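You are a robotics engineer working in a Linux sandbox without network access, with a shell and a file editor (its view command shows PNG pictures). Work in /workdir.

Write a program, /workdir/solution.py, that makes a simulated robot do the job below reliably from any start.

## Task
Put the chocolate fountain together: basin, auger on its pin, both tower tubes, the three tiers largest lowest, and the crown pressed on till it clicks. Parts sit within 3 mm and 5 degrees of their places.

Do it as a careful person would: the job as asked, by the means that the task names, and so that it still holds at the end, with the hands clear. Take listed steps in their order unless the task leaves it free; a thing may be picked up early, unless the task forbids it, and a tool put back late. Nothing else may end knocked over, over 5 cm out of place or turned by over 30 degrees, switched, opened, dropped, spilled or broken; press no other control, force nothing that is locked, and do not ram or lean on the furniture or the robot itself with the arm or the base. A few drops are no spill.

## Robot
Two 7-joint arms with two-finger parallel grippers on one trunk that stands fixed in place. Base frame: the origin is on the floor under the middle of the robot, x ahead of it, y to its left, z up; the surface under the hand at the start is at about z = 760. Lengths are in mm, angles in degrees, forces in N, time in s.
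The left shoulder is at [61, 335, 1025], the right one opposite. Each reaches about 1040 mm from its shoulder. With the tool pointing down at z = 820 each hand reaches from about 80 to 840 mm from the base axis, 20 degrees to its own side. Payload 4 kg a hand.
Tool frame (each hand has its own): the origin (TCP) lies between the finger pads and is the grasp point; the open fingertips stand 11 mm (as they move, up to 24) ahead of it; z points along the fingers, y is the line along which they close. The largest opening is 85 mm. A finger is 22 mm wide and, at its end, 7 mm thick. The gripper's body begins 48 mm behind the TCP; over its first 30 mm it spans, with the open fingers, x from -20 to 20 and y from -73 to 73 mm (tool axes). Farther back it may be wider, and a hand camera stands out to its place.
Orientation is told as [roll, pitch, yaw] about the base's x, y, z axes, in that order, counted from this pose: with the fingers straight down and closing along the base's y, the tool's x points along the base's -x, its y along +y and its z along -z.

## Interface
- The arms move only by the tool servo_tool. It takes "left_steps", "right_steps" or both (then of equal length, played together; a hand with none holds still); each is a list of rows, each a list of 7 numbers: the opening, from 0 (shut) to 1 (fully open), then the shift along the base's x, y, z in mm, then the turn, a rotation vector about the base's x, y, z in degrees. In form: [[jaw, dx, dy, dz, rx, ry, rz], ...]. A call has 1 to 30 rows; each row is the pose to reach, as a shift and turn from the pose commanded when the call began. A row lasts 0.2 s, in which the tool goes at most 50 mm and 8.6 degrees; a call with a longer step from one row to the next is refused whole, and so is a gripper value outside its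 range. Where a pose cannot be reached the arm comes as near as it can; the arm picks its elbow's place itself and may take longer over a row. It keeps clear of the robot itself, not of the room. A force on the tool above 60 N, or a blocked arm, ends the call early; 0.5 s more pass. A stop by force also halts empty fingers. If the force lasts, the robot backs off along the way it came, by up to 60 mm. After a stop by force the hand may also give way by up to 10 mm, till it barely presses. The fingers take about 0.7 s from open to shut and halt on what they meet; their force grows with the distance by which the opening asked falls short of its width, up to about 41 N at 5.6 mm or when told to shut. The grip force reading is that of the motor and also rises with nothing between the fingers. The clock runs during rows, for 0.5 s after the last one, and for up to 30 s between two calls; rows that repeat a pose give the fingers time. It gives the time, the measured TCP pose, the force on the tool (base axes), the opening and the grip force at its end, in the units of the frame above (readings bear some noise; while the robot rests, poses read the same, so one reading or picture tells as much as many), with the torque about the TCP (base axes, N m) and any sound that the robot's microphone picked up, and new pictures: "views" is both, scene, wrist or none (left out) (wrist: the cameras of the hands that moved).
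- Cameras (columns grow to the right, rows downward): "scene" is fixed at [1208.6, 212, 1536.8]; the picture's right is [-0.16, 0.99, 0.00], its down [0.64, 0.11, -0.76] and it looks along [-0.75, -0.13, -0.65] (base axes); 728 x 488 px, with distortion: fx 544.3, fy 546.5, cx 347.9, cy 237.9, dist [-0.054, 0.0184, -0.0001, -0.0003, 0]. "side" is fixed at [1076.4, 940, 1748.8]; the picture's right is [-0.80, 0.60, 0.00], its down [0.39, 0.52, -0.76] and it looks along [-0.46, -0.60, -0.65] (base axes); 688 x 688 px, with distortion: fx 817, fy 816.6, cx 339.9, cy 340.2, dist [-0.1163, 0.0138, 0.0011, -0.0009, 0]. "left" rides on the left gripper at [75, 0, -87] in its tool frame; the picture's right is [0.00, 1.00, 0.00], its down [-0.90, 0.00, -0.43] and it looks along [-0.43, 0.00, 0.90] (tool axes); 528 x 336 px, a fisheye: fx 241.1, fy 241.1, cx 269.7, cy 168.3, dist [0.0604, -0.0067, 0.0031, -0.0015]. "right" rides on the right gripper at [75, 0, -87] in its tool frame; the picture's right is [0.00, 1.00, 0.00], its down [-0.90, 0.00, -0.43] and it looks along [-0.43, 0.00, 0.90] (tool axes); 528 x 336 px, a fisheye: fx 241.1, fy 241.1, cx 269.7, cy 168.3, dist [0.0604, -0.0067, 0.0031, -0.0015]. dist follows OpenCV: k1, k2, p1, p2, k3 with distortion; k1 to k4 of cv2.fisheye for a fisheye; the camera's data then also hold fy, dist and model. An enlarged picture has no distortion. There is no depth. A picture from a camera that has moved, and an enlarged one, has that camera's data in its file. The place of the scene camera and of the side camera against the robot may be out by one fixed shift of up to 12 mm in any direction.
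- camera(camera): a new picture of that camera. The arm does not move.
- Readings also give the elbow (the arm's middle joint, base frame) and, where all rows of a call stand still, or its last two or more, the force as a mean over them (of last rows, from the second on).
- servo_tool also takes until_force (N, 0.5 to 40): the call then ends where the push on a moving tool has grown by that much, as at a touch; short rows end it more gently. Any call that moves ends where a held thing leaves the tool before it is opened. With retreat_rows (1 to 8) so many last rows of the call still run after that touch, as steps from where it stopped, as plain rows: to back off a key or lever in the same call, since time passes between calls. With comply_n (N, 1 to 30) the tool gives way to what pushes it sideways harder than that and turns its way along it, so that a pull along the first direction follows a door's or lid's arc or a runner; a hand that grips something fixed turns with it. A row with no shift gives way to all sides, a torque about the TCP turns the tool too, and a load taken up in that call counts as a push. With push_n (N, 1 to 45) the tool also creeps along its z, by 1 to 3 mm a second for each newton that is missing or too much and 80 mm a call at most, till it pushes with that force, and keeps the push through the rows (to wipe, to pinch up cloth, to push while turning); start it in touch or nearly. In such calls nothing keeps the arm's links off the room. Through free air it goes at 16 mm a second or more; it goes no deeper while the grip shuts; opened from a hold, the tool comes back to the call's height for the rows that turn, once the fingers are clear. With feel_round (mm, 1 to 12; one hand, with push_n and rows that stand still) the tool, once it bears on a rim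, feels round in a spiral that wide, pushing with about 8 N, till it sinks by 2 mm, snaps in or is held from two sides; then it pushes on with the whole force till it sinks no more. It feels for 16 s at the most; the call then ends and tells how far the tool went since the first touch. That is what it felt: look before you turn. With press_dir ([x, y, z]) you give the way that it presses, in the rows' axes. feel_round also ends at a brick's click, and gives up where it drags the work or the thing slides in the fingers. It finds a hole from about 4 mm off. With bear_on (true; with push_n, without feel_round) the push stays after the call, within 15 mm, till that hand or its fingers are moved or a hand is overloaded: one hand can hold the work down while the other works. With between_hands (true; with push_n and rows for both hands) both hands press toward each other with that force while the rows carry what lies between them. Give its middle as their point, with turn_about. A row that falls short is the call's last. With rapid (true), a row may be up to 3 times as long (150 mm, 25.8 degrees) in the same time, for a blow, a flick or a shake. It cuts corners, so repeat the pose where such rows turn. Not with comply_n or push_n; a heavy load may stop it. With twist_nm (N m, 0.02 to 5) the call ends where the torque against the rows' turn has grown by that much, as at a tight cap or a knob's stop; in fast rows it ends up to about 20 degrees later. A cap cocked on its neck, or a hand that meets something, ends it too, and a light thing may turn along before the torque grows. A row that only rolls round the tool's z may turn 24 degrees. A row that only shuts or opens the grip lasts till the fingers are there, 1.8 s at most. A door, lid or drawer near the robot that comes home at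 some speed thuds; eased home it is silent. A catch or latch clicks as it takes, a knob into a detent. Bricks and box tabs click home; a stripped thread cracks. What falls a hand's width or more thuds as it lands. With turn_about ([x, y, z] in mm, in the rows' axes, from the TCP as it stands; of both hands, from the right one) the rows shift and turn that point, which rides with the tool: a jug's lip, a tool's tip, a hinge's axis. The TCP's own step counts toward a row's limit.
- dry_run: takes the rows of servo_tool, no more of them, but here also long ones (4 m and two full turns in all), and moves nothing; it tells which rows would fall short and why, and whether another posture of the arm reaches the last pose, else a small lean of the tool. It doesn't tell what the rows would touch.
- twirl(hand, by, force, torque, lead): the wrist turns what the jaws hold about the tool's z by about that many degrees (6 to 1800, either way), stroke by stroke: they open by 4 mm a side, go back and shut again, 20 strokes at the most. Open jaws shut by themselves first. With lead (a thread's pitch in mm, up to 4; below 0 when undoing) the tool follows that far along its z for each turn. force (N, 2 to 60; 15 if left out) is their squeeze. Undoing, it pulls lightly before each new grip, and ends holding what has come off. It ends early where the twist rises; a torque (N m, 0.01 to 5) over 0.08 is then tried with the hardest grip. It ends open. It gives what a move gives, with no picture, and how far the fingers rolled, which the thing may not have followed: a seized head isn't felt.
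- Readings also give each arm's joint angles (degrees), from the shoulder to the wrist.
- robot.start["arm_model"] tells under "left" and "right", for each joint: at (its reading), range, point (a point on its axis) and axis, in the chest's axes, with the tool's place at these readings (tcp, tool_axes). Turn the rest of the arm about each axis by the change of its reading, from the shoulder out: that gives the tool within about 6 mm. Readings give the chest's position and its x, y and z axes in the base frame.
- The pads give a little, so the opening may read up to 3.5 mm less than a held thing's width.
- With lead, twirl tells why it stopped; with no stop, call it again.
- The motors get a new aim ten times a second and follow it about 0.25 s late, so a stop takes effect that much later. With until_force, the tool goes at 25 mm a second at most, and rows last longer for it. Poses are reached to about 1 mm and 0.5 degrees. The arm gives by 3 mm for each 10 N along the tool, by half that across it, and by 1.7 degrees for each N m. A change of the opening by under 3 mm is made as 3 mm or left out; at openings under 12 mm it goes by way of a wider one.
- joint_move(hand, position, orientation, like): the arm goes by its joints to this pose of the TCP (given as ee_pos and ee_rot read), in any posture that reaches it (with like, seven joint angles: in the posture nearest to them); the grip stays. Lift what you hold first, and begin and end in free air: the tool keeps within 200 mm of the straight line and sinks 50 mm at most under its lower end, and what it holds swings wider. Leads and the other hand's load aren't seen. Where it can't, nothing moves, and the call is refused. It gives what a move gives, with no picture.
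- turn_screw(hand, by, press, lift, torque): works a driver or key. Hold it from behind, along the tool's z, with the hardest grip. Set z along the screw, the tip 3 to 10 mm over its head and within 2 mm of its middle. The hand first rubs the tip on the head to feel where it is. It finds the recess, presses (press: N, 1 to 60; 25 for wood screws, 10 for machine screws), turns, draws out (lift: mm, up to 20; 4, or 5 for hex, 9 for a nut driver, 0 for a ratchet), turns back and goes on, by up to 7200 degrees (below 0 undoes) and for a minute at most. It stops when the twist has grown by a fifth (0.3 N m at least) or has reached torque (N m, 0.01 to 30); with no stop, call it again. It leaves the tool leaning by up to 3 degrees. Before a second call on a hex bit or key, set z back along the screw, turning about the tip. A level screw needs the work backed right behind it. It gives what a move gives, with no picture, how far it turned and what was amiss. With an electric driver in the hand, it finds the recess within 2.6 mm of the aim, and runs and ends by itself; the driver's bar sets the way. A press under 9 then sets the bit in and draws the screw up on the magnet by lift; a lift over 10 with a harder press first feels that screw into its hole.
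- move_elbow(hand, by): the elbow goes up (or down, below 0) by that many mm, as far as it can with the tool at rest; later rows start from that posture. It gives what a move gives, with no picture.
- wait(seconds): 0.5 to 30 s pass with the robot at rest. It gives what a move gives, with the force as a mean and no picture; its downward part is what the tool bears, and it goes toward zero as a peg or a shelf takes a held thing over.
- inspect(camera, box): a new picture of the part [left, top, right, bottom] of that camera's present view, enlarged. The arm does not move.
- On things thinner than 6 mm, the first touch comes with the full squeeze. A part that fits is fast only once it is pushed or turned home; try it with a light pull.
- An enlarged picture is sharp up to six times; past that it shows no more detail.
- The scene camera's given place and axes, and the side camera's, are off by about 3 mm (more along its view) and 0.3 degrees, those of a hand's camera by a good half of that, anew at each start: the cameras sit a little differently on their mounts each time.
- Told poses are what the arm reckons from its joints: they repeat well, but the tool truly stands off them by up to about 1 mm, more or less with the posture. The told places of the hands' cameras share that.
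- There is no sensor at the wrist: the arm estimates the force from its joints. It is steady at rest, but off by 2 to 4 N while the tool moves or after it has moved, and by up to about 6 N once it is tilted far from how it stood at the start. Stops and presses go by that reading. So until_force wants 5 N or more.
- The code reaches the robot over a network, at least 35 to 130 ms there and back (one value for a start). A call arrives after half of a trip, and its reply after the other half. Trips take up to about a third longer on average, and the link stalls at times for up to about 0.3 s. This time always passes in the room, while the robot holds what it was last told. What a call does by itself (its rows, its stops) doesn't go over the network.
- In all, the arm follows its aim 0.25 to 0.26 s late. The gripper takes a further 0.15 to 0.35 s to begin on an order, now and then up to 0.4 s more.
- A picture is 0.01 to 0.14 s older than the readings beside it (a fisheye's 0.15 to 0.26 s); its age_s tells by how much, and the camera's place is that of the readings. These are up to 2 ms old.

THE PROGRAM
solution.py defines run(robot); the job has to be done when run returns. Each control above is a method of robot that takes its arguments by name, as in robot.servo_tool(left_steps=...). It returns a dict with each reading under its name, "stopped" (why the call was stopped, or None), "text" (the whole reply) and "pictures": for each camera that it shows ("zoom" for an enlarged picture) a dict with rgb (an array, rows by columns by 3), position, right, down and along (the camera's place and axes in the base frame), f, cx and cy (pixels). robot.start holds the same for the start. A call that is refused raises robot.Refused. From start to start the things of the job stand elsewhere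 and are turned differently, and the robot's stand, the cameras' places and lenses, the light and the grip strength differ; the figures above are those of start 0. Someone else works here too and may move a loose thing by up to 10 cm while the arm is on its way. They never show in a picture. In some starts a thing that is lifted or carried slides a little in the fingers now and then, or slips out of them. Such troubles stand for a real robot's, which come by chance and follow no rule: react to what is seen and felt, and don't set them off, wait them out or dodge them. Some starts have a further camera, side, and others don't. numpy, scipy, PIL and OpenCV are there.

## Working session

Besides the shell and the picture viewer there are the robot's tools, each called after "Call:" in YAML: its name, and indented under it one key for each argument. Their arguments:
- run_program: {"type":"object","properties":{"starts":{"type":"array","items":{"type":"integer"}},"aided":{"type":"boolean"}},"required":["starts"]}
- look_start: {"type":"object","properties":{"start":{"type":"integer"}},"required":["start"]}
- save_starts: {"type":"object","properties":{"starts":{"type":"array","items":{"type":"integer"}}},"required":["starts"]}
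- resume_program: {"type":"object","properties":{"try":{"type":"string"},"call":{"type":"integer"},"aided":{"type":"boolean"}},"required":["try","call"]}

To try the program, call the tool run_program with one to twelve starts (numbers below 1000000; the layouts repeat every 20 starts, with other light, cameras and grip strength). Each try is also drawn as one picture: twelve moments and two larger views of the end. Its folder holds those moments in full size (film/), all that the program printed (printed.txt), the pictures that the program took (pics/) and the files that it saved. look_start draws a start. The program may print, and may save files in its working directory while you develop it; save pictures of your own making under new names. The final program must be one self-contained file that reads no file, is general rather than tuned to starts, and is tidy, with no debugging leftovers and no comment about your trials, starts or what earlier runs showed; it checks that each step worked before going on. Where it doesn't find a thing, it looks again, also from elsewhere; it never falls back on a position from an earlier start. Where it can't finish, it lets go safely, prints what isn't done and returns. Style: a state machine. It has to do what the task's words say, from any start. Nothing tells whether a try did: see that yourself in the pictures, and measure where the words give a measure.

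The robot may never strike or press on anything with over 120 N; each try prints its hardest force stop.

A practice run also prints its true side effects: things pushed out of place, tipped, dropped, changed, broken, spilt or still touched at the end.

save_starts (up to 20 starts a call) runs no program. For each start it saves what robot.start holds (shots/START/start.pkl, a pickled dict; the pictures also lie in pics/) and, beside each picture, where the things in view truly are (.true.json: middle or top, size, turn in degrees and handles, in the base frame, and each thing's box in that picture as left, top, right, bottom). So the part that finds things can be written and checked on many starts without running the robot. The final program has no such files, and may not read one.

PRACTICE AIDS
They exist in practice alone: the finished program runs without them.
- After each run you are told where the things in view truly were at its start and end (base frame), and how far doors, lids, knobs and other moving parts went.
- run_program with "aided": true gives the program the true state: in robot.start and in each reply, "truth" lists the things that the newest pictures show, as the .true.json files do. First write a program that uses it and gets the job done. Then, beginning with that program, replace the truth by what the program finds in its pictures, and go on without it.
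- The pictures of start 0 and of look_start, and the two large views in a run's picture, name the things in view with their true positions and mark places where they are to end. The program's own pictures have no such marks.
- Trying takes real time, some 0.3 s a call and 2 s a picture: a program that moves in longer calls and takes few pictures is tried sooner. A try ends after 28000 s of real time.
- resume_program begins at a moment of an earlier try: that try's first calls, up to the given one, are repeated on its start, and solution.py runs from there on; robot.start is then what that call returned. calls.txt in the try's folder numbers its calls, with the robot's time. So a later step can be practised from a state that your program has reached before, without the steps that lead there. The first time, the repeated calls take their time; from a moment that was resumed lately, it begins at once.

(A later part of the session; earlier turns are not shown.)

```bash
cd /workdir && cat src/1_geometry.py src/2_shapes.py src/2b_hand.py src/2c_parts.py
```

```text
"""Puts the chocolate fountain together, part by part, with the two hand cameras as its eyes.

Lengths are in mm, angles in degrees and forces in N. A part's own frame has its origin in
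the middle of its foot and its z along its axis.
"""
from contextlib import suppress
from dataclasses import dataclass
from functools import cache, cached_property

import cv2
import numpy as np
from scipy import ndimage
from scipy.spatial.transform import Rotation

UP = np.array([0.0, 0.0, 1.0])
FINGERS_DOWN = np.diag([-1.0, 1.0, -1.0])
TABLE = 760.0
STAND = 12.0                    # thickness of the drying stand that parts may be on
SIDE = {'left': 1, 'right': -1}


# ---------------------------------------------------------------------------- geometry

def rotation(vector):
    return Rotation.from_rotvec(vector, degrees=True).as_matrix()


def rotation_vector(matrix):
    return Rotation.from_matrix(matrix).as_rotvec(degrees=True)


def hand_axes(yaw, lean=0.0):
    """Tool axes for fingers that point down, leant toward the camera's side, then yawed."""
    return Rotation.from_euler('ZY', [yaw, lean], degrees=True).as_matrix() @ FINGERS_DOWN


def unit(v):
    return v / (np.linalg.norm(v, axis=-1, keepdims=True) + 1e-12)


def angle_between(a, b):
    return float(np.degrees(np.arccos(np.clip(unit(a) @ unit(b), -1, 1))))


def bearing(v):
    return float(np.degrees(np.arctan2(v[1], v[0])))


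def wrap(angle, period=360.0):
    return (angle + period / 2) % period - period / 2


def square_mean(yaws, weights):
    """The mean yaw of a square, which looks the same after each quarter turn."""
    return float(np.degrees(np.angle(np.sum(weights * np.exp(4j * np.radians(yaws))))) / 4)


class Pose:
    def __init__(self, p, axes=np.eye(3)):
        self.p = np.array(p, float)
        self.axes = np.array(axes, float)

    def __matmul__(self, other):
        return Pose(self.to_world(other.p), self.axes @ other.axes)

    def to_world(self, points):
        return points @ self.axes.T + self.p

    def to_local(self, points):
        return (points - self.p) @ self.axes

    def inverse(self):
        return Pose(-self.p @ self.axes, self.axes.T)

    def shifted(self, by):
        return Pose(self.p + by, self.axes)

    def nudged(self, q):
        """Shifted by q[:3] and turned by q[3:], both in the pose's own axes."""
        return self @ Pose(q[:3], rotation(q[3:]))

    def spun(self, angle):
        return self.nudged([0, 0, 0, 0, 0, angle])

    def toward(self, other, share):
        turn = rotation_vector(other.axes @ self.axes.T)
        return Pose(self.p + share * (other.p - self.p), rotation(share * turn) @ self.axes)

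    def gap_to(self, other):
        """Distance and angle to the other pose."""
        turn = rotation_vector(other.axes @ self.axes.T)
        return float(np.linalg.norm(other.p - self.p)), float(np.linalg.norm(turn))

    @property
    def z(self):
        return self.axes[:, 2]

    @property
    def upright(self):
        return bool(self.z[2] > 0.7)

    @property
    def yaw(self):
        return bearing(self.axes[:, 0])


# ---------------------------------------------------------------------------- shapes

def circle(radius, height):
    """Points on a ring round the z axis, and the ring's direction at each."""
    a = np.linspace(0, 2 * np.pi, int(np.clip(2.5 * radius, 20, 80)), endpoint=False)
    return (np.stack([radius * np.cos(a), radius * np.sin(a), 0 * a + height], 1),
            np.stack([-np.sin(a), np.cos(a), 0 * a], 1))


def segment(a, b, spacing=2.0):
    """Points on a straight edge, and its direction at each."""
    a, b = np.array(a, float), np.array(b, float)
    n = max(2, int(np.linalg.norm(b - a) / spacing))
    return a + np.outer((np.arange(n) + 0.5) / n, b - a), np.tile(unit(b - a), (n, 1))


class Shape:
    """A turned body: its section in (radius, height), its straight walls and its sharp rings, plain and fine."""

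    CELL, AROUND = 0.25, 80

    def __init__(self, section, rings, walls=(), fine_rings=(), other_edges=()):
        self.section = self.envelope = np.array(section, float)
        self.radius, self.height = self.section.max(0)
        self.slender = self.height > 3 * self.radius
        self.walls = walls
        self.edges = [circle(*ring) for ring in rings] + list(other_edges)
        self.fine_edges = [circle(*ring) for ring in fine_rings]
        cells = np.zeros((int(self.height / self.CELL) + 9, int(self.radius / self.CELL) + 5), np.uint8)
        cv2.fillPoly(cells, [np.int32(np.round(self.section / self.CELL) + [0, 4])], 1)
        self.solid = cv2.erode(cells, np.ones((3, 3), np.uint8)) > 0

    def contours(self, eye):
        """The lines along which the smooth faces turn away from the eye."""
        reach, toward = np.hypot(eye[0], eye[1]), np.arctan2(eye[1], eye[0])
        lines = []
        for radius, low, high in self.walls:
            if reach > 1.5 * radius:
                for a in toward + np.array([1, -1]) * np.arccos(radius / reach):
                    x, y = radius * np.cos(a), radius * np.sin(a)
                    lines.append(segment([x, y, low], [x, y, high]))
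        return lines

    def outline(self, eye, fine=True):
        """Points and directions of the edges and contours."""
        lines = self.edges + self.contours(eye) + (self.fine_edges if fine else [])
        return tuple(np.vstack(rows) for rows in zip(*lines))

    def contains(self, points):
        column = np.minimum(np.hypot(points[..., 0], points[..., 1]) / self.CELL, self.solid.shape[1] - 1)
        row = np.clip(points[..., 2] / self.CELL + 4, 0, self.solid.shape[0] - 1)
        return self.solid[np.int32(row + 0.5), np.int32(column + 0.5)]

    def hides(self, points, eye):
        """Which of the points the body hides from the eye (all in the body's frame)."""
        rays = unit(eye - points)
        size = np.hypot(self.radius, self.height / 2)
        nearest = (([0, 0, self.height / 2] - points) * rays).sum(1)
        steps = np.maximum(nearest - size, 0.5)[:, None] + np.arange(0, 2 * size, 0.7)
        return self.contains(points[:, None] + steps[..., None] * rays[:, None]).any(1)

    @cached_property
    def distances(self):
        free = np.ones((int(self.height) + 2 * self.AROUND, int(self.radius) + self.AROUND), np.uint8)
        cv2.fillPoly(free, [np.int32(np.round(self.envelope) + [0, self.AROUND])], 0)
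        return ndimage.distance_transform_edt(free)

    def distance(self, points):
        """How far the points are from the body, up to AROUND."""
        column = np.minimum(np.hypot(points[..., 0], points[..., 1]), self.distances.shape[1] - 1)
        row = np.clip(points[..., 2] + self.AROUND, 0, self.distances.shape[0] - 1)
        return self.distances[np.int32(row + 0.5), np.int32(column + 0.5)]

    def middle(self, pose):
        return pose.to_world(UP * self.height / 2)

    def middle_height(self, tilt):
        """How high its middle lies when it touches the ground at that tilt."""
        r, z = self.envelope.T
        return (r * np.sin(np.radians(tilt)) + (self.height / 2 - z) * np.cos(np.radians(tilt))).max()

    @cached_property
    def surface(self):
        return np.vstack([circle(r, z)[0][::2] for r, z in self.envelope if r > 0.4 * self.radius])


def fingertip(opening):
    """How far the fingertips stand ahead of the TCP."""
    return -32.75 + np.sqrt(57.15 ** 2 - ((opening - 12) / 2) ** 2)


def hand_boxes(opening):
    """The fingers and the palm as boxes in the tool frame: rows of lowest and highest corner."""
    tip, y = fingertip(opening), opening / 2
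    finger = np.array([[[-11, y, tip - 38], [11, y + 7.5, tip]],
                       [[-11, y + 6, tip - 46], [11, y + 14, tip - 6]],
                       [[-20, y - 4, tip - 60], [20, y + 31, tip - 38]],
                       [[-20, 0, -98], [20, max(y + 31, 64), tip - 58]]])
    other = np.sort(finger * [1, -1, 1], axis=1)
    return np.vstack([finger, other, [[[-38, -42, -105], [38, 42, -68]], [[-20, -42, -70], [20, 42, -48]]]])


def hand_hides(opening, points, eye):
    """Which of the points the hand hides from the eye (all in the tool frame)."""
    rays = points - eye + 1e-9
    hidden = np.zeros(points.shape[:-1], bool)
    for low, high in hand_boxes(opening):
        a, b = (low - 1 - eye) / rays, (high + 1 - eye) / rays
        enter, leave = np.minimum(a, b).max(-1), np.maximum(a, b).min(-1)
        hidden |= (enter < leave) & (enter < 1) & (leave > 0)
    return hidden


WRIST_BOXES = np.array([[[-38, -38, -260], [38, 38, -105]], [[-55, -25, -122], [-28, 25, -87]],
                        [[38, -15, -125], [98, 15, -87]], [[30, -46, -167], [76, 46, -143]],
                        [[-55, -60, -365], [55, 60, -260]]])


@cache
def hand_points(opening):
    """Points all over the hand and wrist, in the tool frame."""
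    points = []
    for low, high in np.vstack([hand_boxes(opening), WRIST_BOXES]):
        spacing = 7 if high[2] > -30 else 18
        counts = np.int32(np.ceil((high - low) / spacing)) + 1
        cells = np.indices(counts).reshape(3, -1).T
        outside = ((cells == 0) | (cells == counts - 1)).any(1)
        points.append(low + (high - low) * cells[outside] / (counts - 1))
    return np.vstack(points)


def square(half, height):
    corners = [(half, half), (-half, half), (-half, -half), (half, -half)]
    return [segment([*a, height], [*b, height], 0.8) for a, b in zip(corners, corners[1:] + corners[:1])]


class Dome(Shape):
    """A tier: a dome that carries a neck, with a hub that reaches down inside it."""

    def __init__(self, radius, neck, bore, shoulder, hub, height):
        wide = 1.03 * radius
        a = np.linspace(np.arccos(radius / wide), np.arccos(neck / wide), 61)
        high = shoulder / np.ptp(np.sin(a))
        self.curve = np.stack([wide * np.cos(a), high * (np.sin(a) - np.sin(a[0]))], 1)
        self.normals = np.stack([high * np.cos(a), wide * np.sin(a)], 1)
        self.shoulder = shoulder
        outside = self.curve[::10]
        section = [*outside, (neck, height), (bore, height), (bore, hub), (neck, hub), *(outside[::-1] - [2, 2]).clip(0)]
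        super().__init__(section, [(radius, 0), (neck, height), (bore, height)], [(neck, shoulder + 2, height)], [(bore, hub)])

    def contours(self, eye):
        outward = circle(self.radius, 0)[0] / self.radius
        facing = (self.normals[:, 0] * ((outward @ eye)[:, None] - self.curve[:, 0])
                  + self.normals[:, 1] * (eye[2] - self.curve[:, 1]))
        first = ((facing > 0) != (facing[:, :1] > 0)).argmax(1)
        points, normals = (outward * rows[first, :1] + UP * rows[first, 1:] for rows in (self.curve, self.normals))
        return super().contours(eye) + [(points[first > 3], unit(np.cross(normals, eye - points))[first > 3])]


class Screw(Shape):
    """The auger: a hub, a shaft and a flight that starts and ends on the x side, square to its socket."""

    FLIGHT, PITCH, START, TURNS = 11.5, 18.92, 26.2, 5
    END = START + TURNS * PITCH

    def __init__(self):
        a = np.linspace(0, 2 * np.pi * self.TURNS, 36 * self.TURNS)
        helix = np.stack([self.FLIGHT * np.cos(a), self.FLIGHT * np.sin(a), self.START + self.PITCH * a / (2 * np.pi)], 1)
        end = self.END
        super().__init__([(0, 0), (9.25, 0), (9.25, 22), (4, 28), (4, 138.6), (2.6, 140), (0, 140)],
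                         [(9.25, 0), (4, 138.6), (2.6, 140)], [(9.25, 0, 22), (4, end, 138)], [],
                         [(helix, unit(np.gradient(helix, axis=0))), segment([5, 0, end], [11, 0, end], 0.5)])
        self.radius = self.FLIGHT
        self.envelope = np.vstack([self.section[:3], [(self.FLIGHT, self.START), (self.FLIGHT, end), (4, end)], self.section[4:]])

    def contains(self, points):
        x, y, z = np.moveaxis(points, -1, 0)
        off = wrap(z - self.START - self.PITCH * np.arctan2(y, x) / (2 * np.pi), self.PITCH)
        turns = (z - off - self.START) / self.PITCH
        flight = (np.hypot(x, y) < self.FLIGHT - 0.4) & (abs(off + 0.6) < 0.5) & (turns > 0) & (turns < self.TURNS)
        return flight | super().contains(points)


BASE = Shape([(0, 0), (70, 0), (66.1, 46), (63, 50), (12, 50), (12, 64), (10, 66), (3, 66), (3, 84), (0, 84)],
             [(63, 50.5), (66.1, 46.5), (10, 66.5), (12, 64.5)])
PIN = Shape([(0, 0), (3, 0), (3, 84), (0, 84)], [], other_edges=square(2.6, 84))
BASIN = Shape([(12.4, 0), (60, 0), (83.6, 21.5), (83.6, 36), (80.4, 36), (80.4, 21), (58.6, 2.7), (15.5, 2.7),
               (15.5, 14.7), (12.4, 14.7)],
              [(83.6, 36), (80.4, 36), (58.6, 2.7), (14.4, 14.7), (12.4, 14.7)], fine_rings=[(83.6, 21.5), (80.4, 21)])
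AUGER = Screw()
FLIGHT_END = Shape(AUGER.section, [], other_edges=[segment([4.6, 0, Screw.END], [11.2, 0, Screw.END], 0.25)])
WIDE_TUBE = Shape([(16.2, 0), (19, 0), (19, 46), (23, 46), (23, 50), (19, 50), (19, 75), (18.2, 76), (17.2, 76), (16.2, 75)],
                  [(19, 0), (23, 46), (23, 50), (19, 50), (19.1, 75), (18.2, 76), (16.2, 75)],
                  [(19, 0, 46), (23, 46, 50), (19, 50, 75)], [(17.2, 76), (16.3, 0)])
NARROW_TUBE = Shape([(12.6, 0), (15.5, 0), (15.5, 14), (19, 14), (19, 24), (15.5, 24), (15.5, 86), (14.5, 88), (12.6, 88)],
                    [(15.5, 0), (19, 14), (19, 24.2), (15.5, 24.2), (14.5, 88), (12.6, 88)],
                    [(15.5, 0, 14), (19, 14, 24), (15.5, 24, 86)], [(15.3, 86), (12.6, 0)])
LARGE_TIER = Dome(58, 22.8, 19.6, 23, 18, 38)
MEDIUM_TIER = Dome(46, 19.2, 16.1, 16.5, 14.5, 41)
SMALL_TIER = Dome(34.9, 19.2, 16.1, 14, 12.2, 35)
CROWN = Shape([(15.8, 0), (18.8, 0), (18.8, 13), (26.8, 20.3), (26.1, 22), (15.7, 14.5)],
              [(26.1, 22), (15.7, 14.5), (18.8, 0)], [(18.8, 0, 13)], [(26.7, 20.3), (15.9, 0)])


@dataclass(frozen=True)
class Grip:
    """The hand leans from the part's axis, and the axis crosses a point of the pads at that height."""

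    width: float
    height: float
    lean: float = 0.0
    across: float = 0.0         # the point of the pads: along the tool's x, and back from the tips
    back: float = 0.0
    out: float = 0.0            # for a grip on one wall: how far off the axis that point lies, and the wall's slope
    bank: float = 0.0

    @property
    def point(self):
        return np.array([self.across, 0, fingertip(self.width) - self.back])

    def hand(self, spin):
        """The hand's pose in the part's frame."""
        axes = rotation([self.bank, 0, 0]) @ hand_axes(0, self.lean)
        return Pose(np.zeros(3)).spun(spin) @ Pose([0, self.out, self.height] - axes @ self.point, axes)


@dataclass(frozen=True, eq=False)
class Part:
    name: str
    shape: Shape
    seat: float                 # height of its foot over the base's foot, once it is in place
    grips: tuple                # for when it stands, the best first
    side_grips: tuple = ()      # for when it lies
    spare_grips: tuple = ()     # only fit for setting it down elsewhere
    tipping: float = 0.0        # the tilt at which to set it down after a fall; a dome rights itself from there


def leaning(width, height):
    """A grip that leaves the axis free above the part, so that the tower can pass by the palm."""
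    return Grip(width, height, 45, -11)


def from_the_side(width, height, depth, leans=(60, 75, 90, -60, -75)):
    """Grips for a part that lies: the pads keep above that height and reach that deep past its axis."""
    grips = []
    for lean in leans:
        cos, sin = np.cos(np.radians(lean)), abs(np.sin(np.radians(lean)))
        back = (depth - 11 * cos) / sin
        grips.append(Grip(width, height + 11 * sin + back * cos, lean, 0, back))
    return tuple(grips)


def across(width, depth, *heights):
    """Grips that come square onto a part that lies, at these heights."""
    return tuple(Grip(width, height, 90, 0, depth) for height in heights)


def by_the_neck(dome):
    return from_the_side(38, dome.shoulder + 1, 9, (60, 75, -60, -75))


def by_the_rim(dome):
    """Grips for a dome that lies open side up: they pinch its wall, one finger inside."""
    rim = dome.curve[0]
    radius, height = next(point for point in dome.curve if np.linalg.norm(point - rim) > 15)
    slope = np.degrees(np.arctan2(rim[0] - radius, height))
    return tuple(Grip(3, height, 180, out=sign * radius, bank=sign * slope) for sign in (1, -1))


PARTS = (Part('basin', BASIN, 50, (Grip(31, 4.5),)),
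         Part('auger', AUGER, 66, (Grip(8, 122.5), leaning(8, 122.5)), from_the_side(8, 122.5, 8.5),
              across(18.5, 6.5, 11) + across(22, 8, 45, 75, 105), 90),
         Part('wide tube', WIDE_TUBE, 53, (leaning(38, 52.5),), from_the_side(38, 52.5, 14),
              (Grip(38, 54), *across(38, 14, 8, 30)), 85),
         Part('narrow tube', NARROW_TUBE, 115, (Grip(31, 57), leaning(31, 55)),
              from_the_side(31, 48, 11.5) + from_the_side(31, 27, 12) + from_the_side(38, 16, 13), across(31, 11.5, 80), 93),
         Part('large tier', LARGE_TIER, 87, (leaning(46, 22),), (), (Grip(46, 24), *by_the_rim(LARGE_TIER)), 60),
         Part('medium tier', MEDIUM_TIER, 126, (Grip(38, 22), leaning(38, 20)), by_the_neck(MEDIUM_TIER),
              by_the_rim(MEDIUM_TIER), 58),
         Part('small tier', SMALL_TIER, 156, (Grip(38, 18), leaning(38, 17)), by_the_neck(SMALL_TIER),
              by_the_rim(SMALL_TIER), 57),
         Part('crown', CROWN, 192.5, (Grip(54, 9), Grip(54, 13, 25, 0, 4)),
              tuple(Grip(54, 21, lean, 0, 9) for lean in (45, 60, -45, -60)), (Grip(38, 1, -116, 0, 4),), 68))
FLAT_ON_CROWN = Grip(39, CROWN.height + 11, 89, 0, 14)      # the fingers' sides lie across its rim
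```

```bash
cd /workdir && cat src/5_arm.py src/6_plan.py
```

```text
# ---------------------------------------------------------------------------- the arms

CEILING = 1060.0                # a hand that keeps above this clears everything on the table
WRIST = 310.0                   # how far the wrist's bend lies behind the TCP


class Trouble(Exception):
    """A step did not go as planned."""


class NoWay(Trouble):
    """The arm has no way to a pose, and nothing has moved."""


class Kinematics:
    """An arm's joints, to judge poses before going there and to choose the posture for them."""

    EASY = np.array([10, 25, -30, 75, 10, 85, 0.0])
    ROOM = np.array([25, 20, 25, 15, 25, 12, 35.0])

    def __init__(self, model, chest):
        self.at, self.limits = np.array(model['at']), np.array(model['range'])
        self.points = chest.to_world(np.array(model['point']))
        self.axes = unit(np.array(model['axis'])) @ chest.axes.T
        self.tool = chest @ Pose(model['tcp'], Rotation.from_matrix(np.transpose(model['tool_axes'])).as_matrix())

    def chain(self, joints):
        """For each row of joint angles: the TCP, the tool's axes, and each joint's point and axis."""
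        turn, shift = np.tile(np.eye(3), (len(joints), 1, 1)), np.zeros((len(joints), 3))
        points, axes = [], []
        for point, axis, angle in zip(self.points, self.axes, (joints - self.at).T):
            points.append(turn @ point + shift)
            axes.append(turn @ axis)
            turn = turn @ rotation(np.outer(angle, axis))
            shift = points[-1] - turn @ point
        return turn @ self.tool.p + shift, turn @ self.tool.axes, np.stack(points, 1), np.stack(axes, 1)

    def solve(self, poses, near=None):
        """A posture for each pose (elbow up, or near the given ones) and its strain, infinite if out of reach."""
        places, frames = np.array([pose.p for pose in poses]), np.array([pose.axes for pose in poses])
        joints = np.tile(self.EASY, (len(poses), 1)) if near is None else np.array(near, float)
        low, high = self.limits[:, 0] + self.ROOM, self.limits[:, 1] - self.ROOM
        for _ in range(30):
            tcp, tool, points, axes = self.chain(joints)
            error = np.hstack([places - tcp, 5 * rotation_vector(frames @ tool.transpose(0, 2, 1))])
            slope = np.concatenate([np.radians(np.cross(axes, tcp[:, None] - points)), 5 * axes], 2)
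            over = joints - joints.clip(low, high)
            weight = 0.02 * (over != 0) + [0, 0, 0.002, 0, 0, 0, 0]
            pull = -0.02 * over - 0.002 * (joints - self.EASY) * [0, 0, 1, 0, 0, 0, 0]
            step = np.linalg.solve(slope @ slope.transpose(0, 2, 1) + np.eye(7) * (weight[:, None] + 0.02),
                                   slope @ error[..., None] + pull[..., None])[..., 0]
            joints = joints + step * 25 / np.maximum(abs(step).max(1, keepdims=True), 25)
            joints = wrap(joints) if near is None else joints
        straightened = np.maximum([40, 15] - abs(joints[:, [3, 5]]), 0)
        strain = 10 * ((over / self.ROOM) ** 2).sum(1) + ((straightened / 5) ** 2).sum(1) + ((joints[:, 2] - self.EASY[2]) / 60) ** 2
        sound = (np.linalg.norm(error, axis=1) < 3) & (abs(over) < self.ROOM - 3).all(1) & (points[:, 3, 2] > 1150)
        return joints, np.where(sound, strain, np.inf)


class Arm:
    """One arm with its hand and camera."""

    def __init__(self, robot, side):
        self.robot, self.side = robot, side
        start = robot.start
        self.kinematics = Kinematics(start['arm_model'][side], Pose(start['chest position'], np.transpose(start['chest axes'])))
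        self.sounds = ''
        self.note(start)
        self.jaw = min(self.opening, 85.0)
        self.lens = start['pictures'][side]
        axes = np.transpose([self.lens[key] for key in ('right', 'down', 'along')])
        self.mount = self.pose.inverse() @ Pose(self.lens['position'], Rotation.from_matrix(axes).as_matrix())

    def note(self, reply):
        def read(name):
            return np.array(reply[f'{self.side}_{name}'], float)

        self.pose = Pose(read('ee_pos'), Rotation.from_euler('xyz', read('ee_rot'), degrees=True).as_matrix() @ FINGERS_DOWN)
        self.opening, self.force, self.joints = float(read('grip_width')), read('force'), read('joint angles')
        self.sounds += str(reply.get('heard') or '')
        return reply

    def call(self, control, **arguments):
        try:
            return self.note(getattr(self.robot, control)(**arguments))
        except self.robot.Refused as refusal:
            raise NoWay(str(refusal)) from refusal

    def row(self, pose):
        turn = rotation_vector(pose.axes @ self.pose.axes.T)
        return [float(x) for x in (self.jaw / 85, *(pose.p - self.pose.p), *turn)]

    def play(self, rows, **options):
        """Plays the rows and tells what stopped them, if anything did."""
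        return self.call('servo_tool', **{f'{self.side}_steps': rows}, **options)['stopped']

    def slide(self, goal, step=35.0, **options):
        """Goes straight toward the goal and tells what stopped the hand, if anything did."""
        distance, angle = self.pose.gap_to(goal)
        count = int(max(1, np.ceil(distance / step), np.ceil(angle / 7.5)))
        if count > 28:
            return self.slide(self.pose.toward(goal, 0.5), step, **options) or self.slide(goal, step, **options)
        return self.play([self.row(self.pose.toward(goal, k / count)) for k in range(1, count + 1)], **options)

    def move(self, *goals, step=35.0, **options):
        """Goes through the goals, which must be free and in reach."""
        for goal in goals:
            stopped = max(self.pose.gap_to(goal)) > 0.5 and self.slide(goal, step, **options)
            if stopped:
                raise Trouble(stopped)
            distance, angle = self.pose.gap_to(goal)
            if distance > 6 or angle > 4:
                raise Trouble(f'the {self.side} hand fell short of its goal')

    def back_off(self, rise, step=10.0):
        """Goes straight up, also where the arm has to unbend first or the parting from a thing ends a call."""
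        goal = self.pose.shifted(UP * rise)
        if self.slide(goal, step) or self.pose.gap_to(goal)[0] > 3:
            self.move(goal, step=step)

    def can_follow(self, goals):
        rows = [self.row(goal) for goal in goals]
        return 'every row is in reach' in self.robot.dry_run(**{f'{self.side}_steps': rows})['text']

    def swing(self, goal, posture):
        """Goes by the joints, so as to arrive in a posture near that one."""
        angles = Rotation.from_matrix(goal.axes @ FINGERS_DOWN).as_euler('xyz', degrees=True)
        posture = self.kinematics.solve([goal], [posture])[0][0]
        reply = self.call('joint_move', hand=self.side, position=goal.p.tolist(), orientation=angles.tolist(),
                          like=[float(angle) for angle in posture])
        if reply['stopped']:
            raise Trouble(reply['stopped'])

    def within_reach(self, pose):
        """The pose, drawn toward the shoulder as far as the reach demands."""
        wrist = pose.p - WRIST * pose.z - self.kinematics.points[1]
        spare = np.sqrt(max(700 ** 2 - wrist[2] ** 2, 0)) - np.hypot(*wrist[:2])
        return pose.shifted(unit(wrist * [1, 1, 0]) * min(0, spare))

    def aloft(self, pose):
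        """The pose raised over the ceiling."""
        lowest = pose.to_world(hand_points(85))[:, 2].min()
        return self.within_reach(pose.shifted(UP * max(0, CEILING - lowest)))

    def rise(self):
        if self.pose.to_world(hand_points(85))[:, 2].min() < CEILING - 5:
            self.slide(self.aloft(self.pose))

    def fly(self, goal, posture=None, halvings=2):
        """Takes the empty hand over everything to the goal, or to over it if it lies under the ceiling."""
        posture = self.kinematics.solve([goal])[0][0] if posture is None else posture
        self.rise()
        try:
            self.swing(self.aloft(goal), posture)
        except NoWay:
            if not halvings:
                raise
            middle = (self.joints + posture) / 2
            tcp, tool, _, _ = self.kinematics.chain(middle[None])
            self.fly(Pose(tcp[0], tool[0]), middle, halvings - 1)
            self.fly(goal, posture, halvings - 1)

    def set_jaw(self, opening):
        self.jaw = float(np.clip(opening, 0, 85))
        self.play([self.row(self.pose)] * 2)

    def settle(self):
        self.call('wait', seconds=0.5)

    def view(self, picture=None):
        """A view from where the hand is; without a picture it only tells what would be seen."""
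        return View(picture or self.lens, self.pose @ self.mount, self.pose, self.opening)

    def look(self):
        self.settle()
        return self.view(self.robot.camera(camera=self.side)['pictures'][self.side])

    def look_at(self, shape, pose, margin=14.0):
        """An enlarged view of the shape at that pose."""
        self.settle()
        view = self.view()
        uv = view.project(pose.to_world(shape.surface))
        size = np.array(self.lens['rgb'].shape[1::-1])
        half = np.clip(np.ptp(uv, axis=0).max() / 2 + margin * view.pixels_per_mm(pose.p), 40, size[1] / 2 - 2)
        middle = np.clip((uv.min(0) + uv.max(0)) / 2, half + 1, size - half - 1)
        box = [int(x) for x in (*(middle - half), *(middle + half))]
        return self.view(self.robot.inspect(camera=self.side, box=box)['pictures']['zoom'])

    def lookout(self, target, slants, yaws, distance=None):
        """The easiest of the yaws from which to see the target at the first slant in reach: a pose and its posture."""
        for slant in slants:
            inward = np.clip(slant, 5, 22)
            away = distance or max((CEILING + 105 - target[2]) / np.cos(np.radians(slant)), 190)
            sight = self.mount.p + away * rotation([0, -inward, 0]) @ UP
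            poses = [Pose(target - axes @ sight, axes) for axes in (hand_axes(yaw, inward - slant) for yaw in yaws)]
            postures, strain = self.kinematics.solve(poses)
            best = np.argmin(strain + abs(postures - self.joints).max(1) / 100)
            if np.isfinite(strain[best]):
                return poses[best], postures[best]
        raise NoWay(f'the {self.side} hand cannot get a view of it')


# ---------------------------------------------------------------------------- planning

class Room:
    """What is in the way: the things that have been found, and the hull of whatever else was seen."""

    CELL = 6.0

    def __init__(self):
        self.things = {}
        self.distances = None
        self.blocked = []       # poses that a hand could not get down to
        self.area = None        # the outline of where the parts first stood, all of which is table

    def others(self, *names):
        return [thing for name, thing in self.things.items() if name not in names]

    def taken(self, point, *ignored):
        """Whether a thing that has been found stands over or under the point."""
        return any(np.hypot(*(point - shape.middle(pose))[:2]) < shape.radius for shape, pose in self.others(*ignored))

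    def take_hull(self, survey):
        if self.area is None:
            self.area = cv2.convexHull(np.float32(np.vstack([pose.to_world(shape.surface)[:, :2] for shape, pose in self.others()])))
        solid = survey.hull(self.CELL)
        cells = np.argwhere(solid)
        points = cells[:, [1, 2, 0]] * self.CELL + [*survey.CORNER, TABLE + self.CELL]
        for shape, pose in self.things.values():
            local = pose.to_local(points)
            inside = shape.radius + 10 - np.hypot(local[:, 0], local[:, 1])
            shadow = (inside > 0) & (local[:, 2] < shape.height + 10 + 1.5 * inside) & pose.upright
            solid[tuple(cells[shadow | (shape.distance(local) < 14)].T)] = False
        solid = np.pad(np.moveaxis(grounded(solid), 0, 2), ((0, 0), (0, 0), (0, 10)))
        self.distances = np.zeros(solid.shape, np.float32)
        for cells, sign in ((~solid, 1), (solid, -1)):
            self.distances[cells] = sign * self.CELL * (ndimage.distance_transform_edt(cells)[cells] - 0.5)

    def clearances(self, points, *ignored):
        """For sets of points (..., n, 3): how near each set comes to the hull (below 0 inside), and to each thing."""
        cells = np.moveaxis((points - [*Survey.CORNER, TABLE + self.CELL]) / self.CELL, -1, 0)
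        gaps = [ndimage.map_coordinates(self.distances, cells, order=1, mode='nearest')]
        gaps += [shape.distance(pose.to_local(points)) for shape, pose in self.others(*ignored)]
        return np.stack([gap.min(-1) for gap in gaps], -1)

    def crowding(self, poses, points, *ignored):
        """A cost for each pose of the points, and for the way straight up from it."""
        world = np.array([[pose.to_world(points) + UP * rise for rise in (0, 25, 60, 110)] for pose in poses])
        gaps = self.clearances(world, *ignored).min(1)
        low = world[:, 0, :, 2].min(1) < TABLE + 1.5
        blocked = [any(pose.gap_to(other)[0] < 20 and min(abs(np.diag(pose.axes.T @ other.axes))) > 0.9 for other in self.blocked)
                   for pose in poses]
        hits = (gaps[:, 1:] < 2).sum(1) + blocked + 0.2 * (gaps[:, 0] < 2)
        return ((np.maximum(22 - gaps, 0) / 4) ** 2).sum(1) + 150 * hits + np.where(low, np.inf, 0)

    def free_spots(self, part, tilt):
        """Poses at that tilt, just over the table, in which the part has room all round and above it."""
        spots = [np.array([x, y, 4]) for x in range(150, 850, 25) for y in range(-700, 701, 50)
                 if cv2.pointPolygonTest(self.area, (x, y), True) > 55]
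        poses = [resting(part.shape, tilt, yaw).shifted(spot) for spot in spots for yaw in range(0, 360, 45)]
        rises = np.outer([0, 40, 80], UP)[:, None]
        return [pose for pose in poses if self.clearances(pose.to_world(part.shape.surface) + rises, part.name).min() > 35]

    def way_up(self, pose, points, name):
        """A level shift, mostly none, after which the points can rise past whatever overhangs them."""
        shifts = [np.zeros(3)] + [rotation([0, 0, yaw]) @ [reach, 0, 0] for reach in (20, 35, 50) for yaw in range(0, 360, 30)]
        world = pose.to_world(points)
        costs = []
        for shift in shifts:
            steps = [shift / 2] + [shift + UP * rise for rise in range(0, 130, 12)]
            gaps = self.clearances(world + np.array(steps)[:, None], name).min(0)
            costs.append((np.maximum(12 - gaps, 0) ** 2).sum() + np.linalg.norm(shift))
        return shifts[int(np.argmin(costs))]

    def way_across(self, arm, goal, points, name, climb=0.0, floor=TABLE + 40):
        """Poses that take the points clear across to over the goal, climbing to its height at that share of the way.

        The way is as low as it can be, so that a fall does little harm.
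        """
        def at(pose, z):
            return arm.within_reach(pose.shifted(UP * (z - pose.p[2])))

        between = arm.pose.toward(goal, climb)
        for low in arm.pose.p[2] + np.arange(0, 400, 10):
            high = max(low, goal.p[2])
            way = [at(arm.pose, low), at(between, low), at(between, high), at(goal, high)]
            world = np.array([a.toward(b, share).to_world(points) for a, b in zip(way, way[1:]) for share in np.linspace(0, 1, 20)])
            lowest = world[..., 2].min()
            if lowest > CEILING - 20 or (lowest > floor and self.clearances(world, name).min() > 18):
                break
        return way


@dataclass
class Plan:
    """How one hand takes one part to one place."""

    arm: Arm
    grip: Grip
    opening: float
    hand: Pose                  # in the part's frame
    goal: Pose                  # of the part
    pick_posture: np.ndarray
    place_posture: np.ndarray
    cramped: float              # how much of the cost comes from what is round the part
    cost: float
    aside: bool = False


def arrivals(arm, poses, rise):
    """Postures and costs for coming down to the poses from that rise, best from the arm's own side."""
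    postures, costs = arm.kinematics.solve(poses)
    costs += arm.kinematics.solve([pose.shifted(UP * rise) for pose in poses], postures)[1]
    return postures, costs + [max(0, 4 * pose.z[1] * SIDE[arm.side]) ** 3 for pose in poses]


def way_out(part_pose, hand):
    """The direction in which the open hand comes clear of the part."""
    return part_pose.z if part_pose.upright else -hand.z


def hand_uppermost(part_pose, hand):
    """The tilted part's pose, spun about its axis so that the hand (in the part's frame) is on the upper side."""
    return part_pose.spun(-bearing(hand.z))


def plans_for(arm, part, grips, room, goals_for, rise):
    """Ways for the arm to take the part to one of the goals for that grip, to which it comes down from that rise."""
    pose = room.things[part.name][1]
    spins = np.arange(0, 360, 15) + (0 if pose.upright else bearing(pose.axes[2]))
    for rank, grip in enumerate(grips):
        hands = [grip.hand(spin) for spin in spins]
        picks = [pose @ hand for hand in hands]
        backs = [pick.shifted(70 * way_out(pose, pick)) for pick in picks]
        postures, costs = arm.kinematics.solve(picks)
        costs += arm.kinematics.solve(backs, postures)[1] / 2 + [30 * abs(pick.axes[2, 1]) for pick in picks]
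        costs += arm.kinematics.solve([arm.aloft(pick) for pick in picks], postures)[1] / 2 + rank * (4 if pose.upright else 0.3)
        openings = np.minimum(grip.width + np.array([22, 10]), 85)
        crowding = np.array([room.crowding(picks, hand_points(opening), part.name) for opening in openings]) + [[0], [6]]
        crowding = np.maximum(crowding, room.crowding(backs, hand_points(85), part.name) * (not pose.upright))
        costs += crowding.min(0)
        for k in np.argsort(costs)[:3]:
            if np.isfinite(costs[k]):
                goals = goals_for(hands[k])
                places = [goal @ hands[k] for goal in goals]
                ends, extra = arrivals(arm, places, rise)
                extra += abs(ends - postures[k]).max(1) / 30 + [np.linalg.norm(goal.p - pose.p) / 40 for goal in goals]
                for j in np.flatnonzero(np.isfinite(extra)):
                    extra[j] += room.crowding([places[j]], hand_points(grip.width + 14), part.name)[0]
                j = np.argmin(extra)
                if np.isfinite(extra[j]):
                    yield Plan(arm, grip, float(openings[crowding[:, k].argmin()]), hands[k], goals[j], postures[k], ends[j],
                               crowding[:, k].min(), costs[k] + extra[j])
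```

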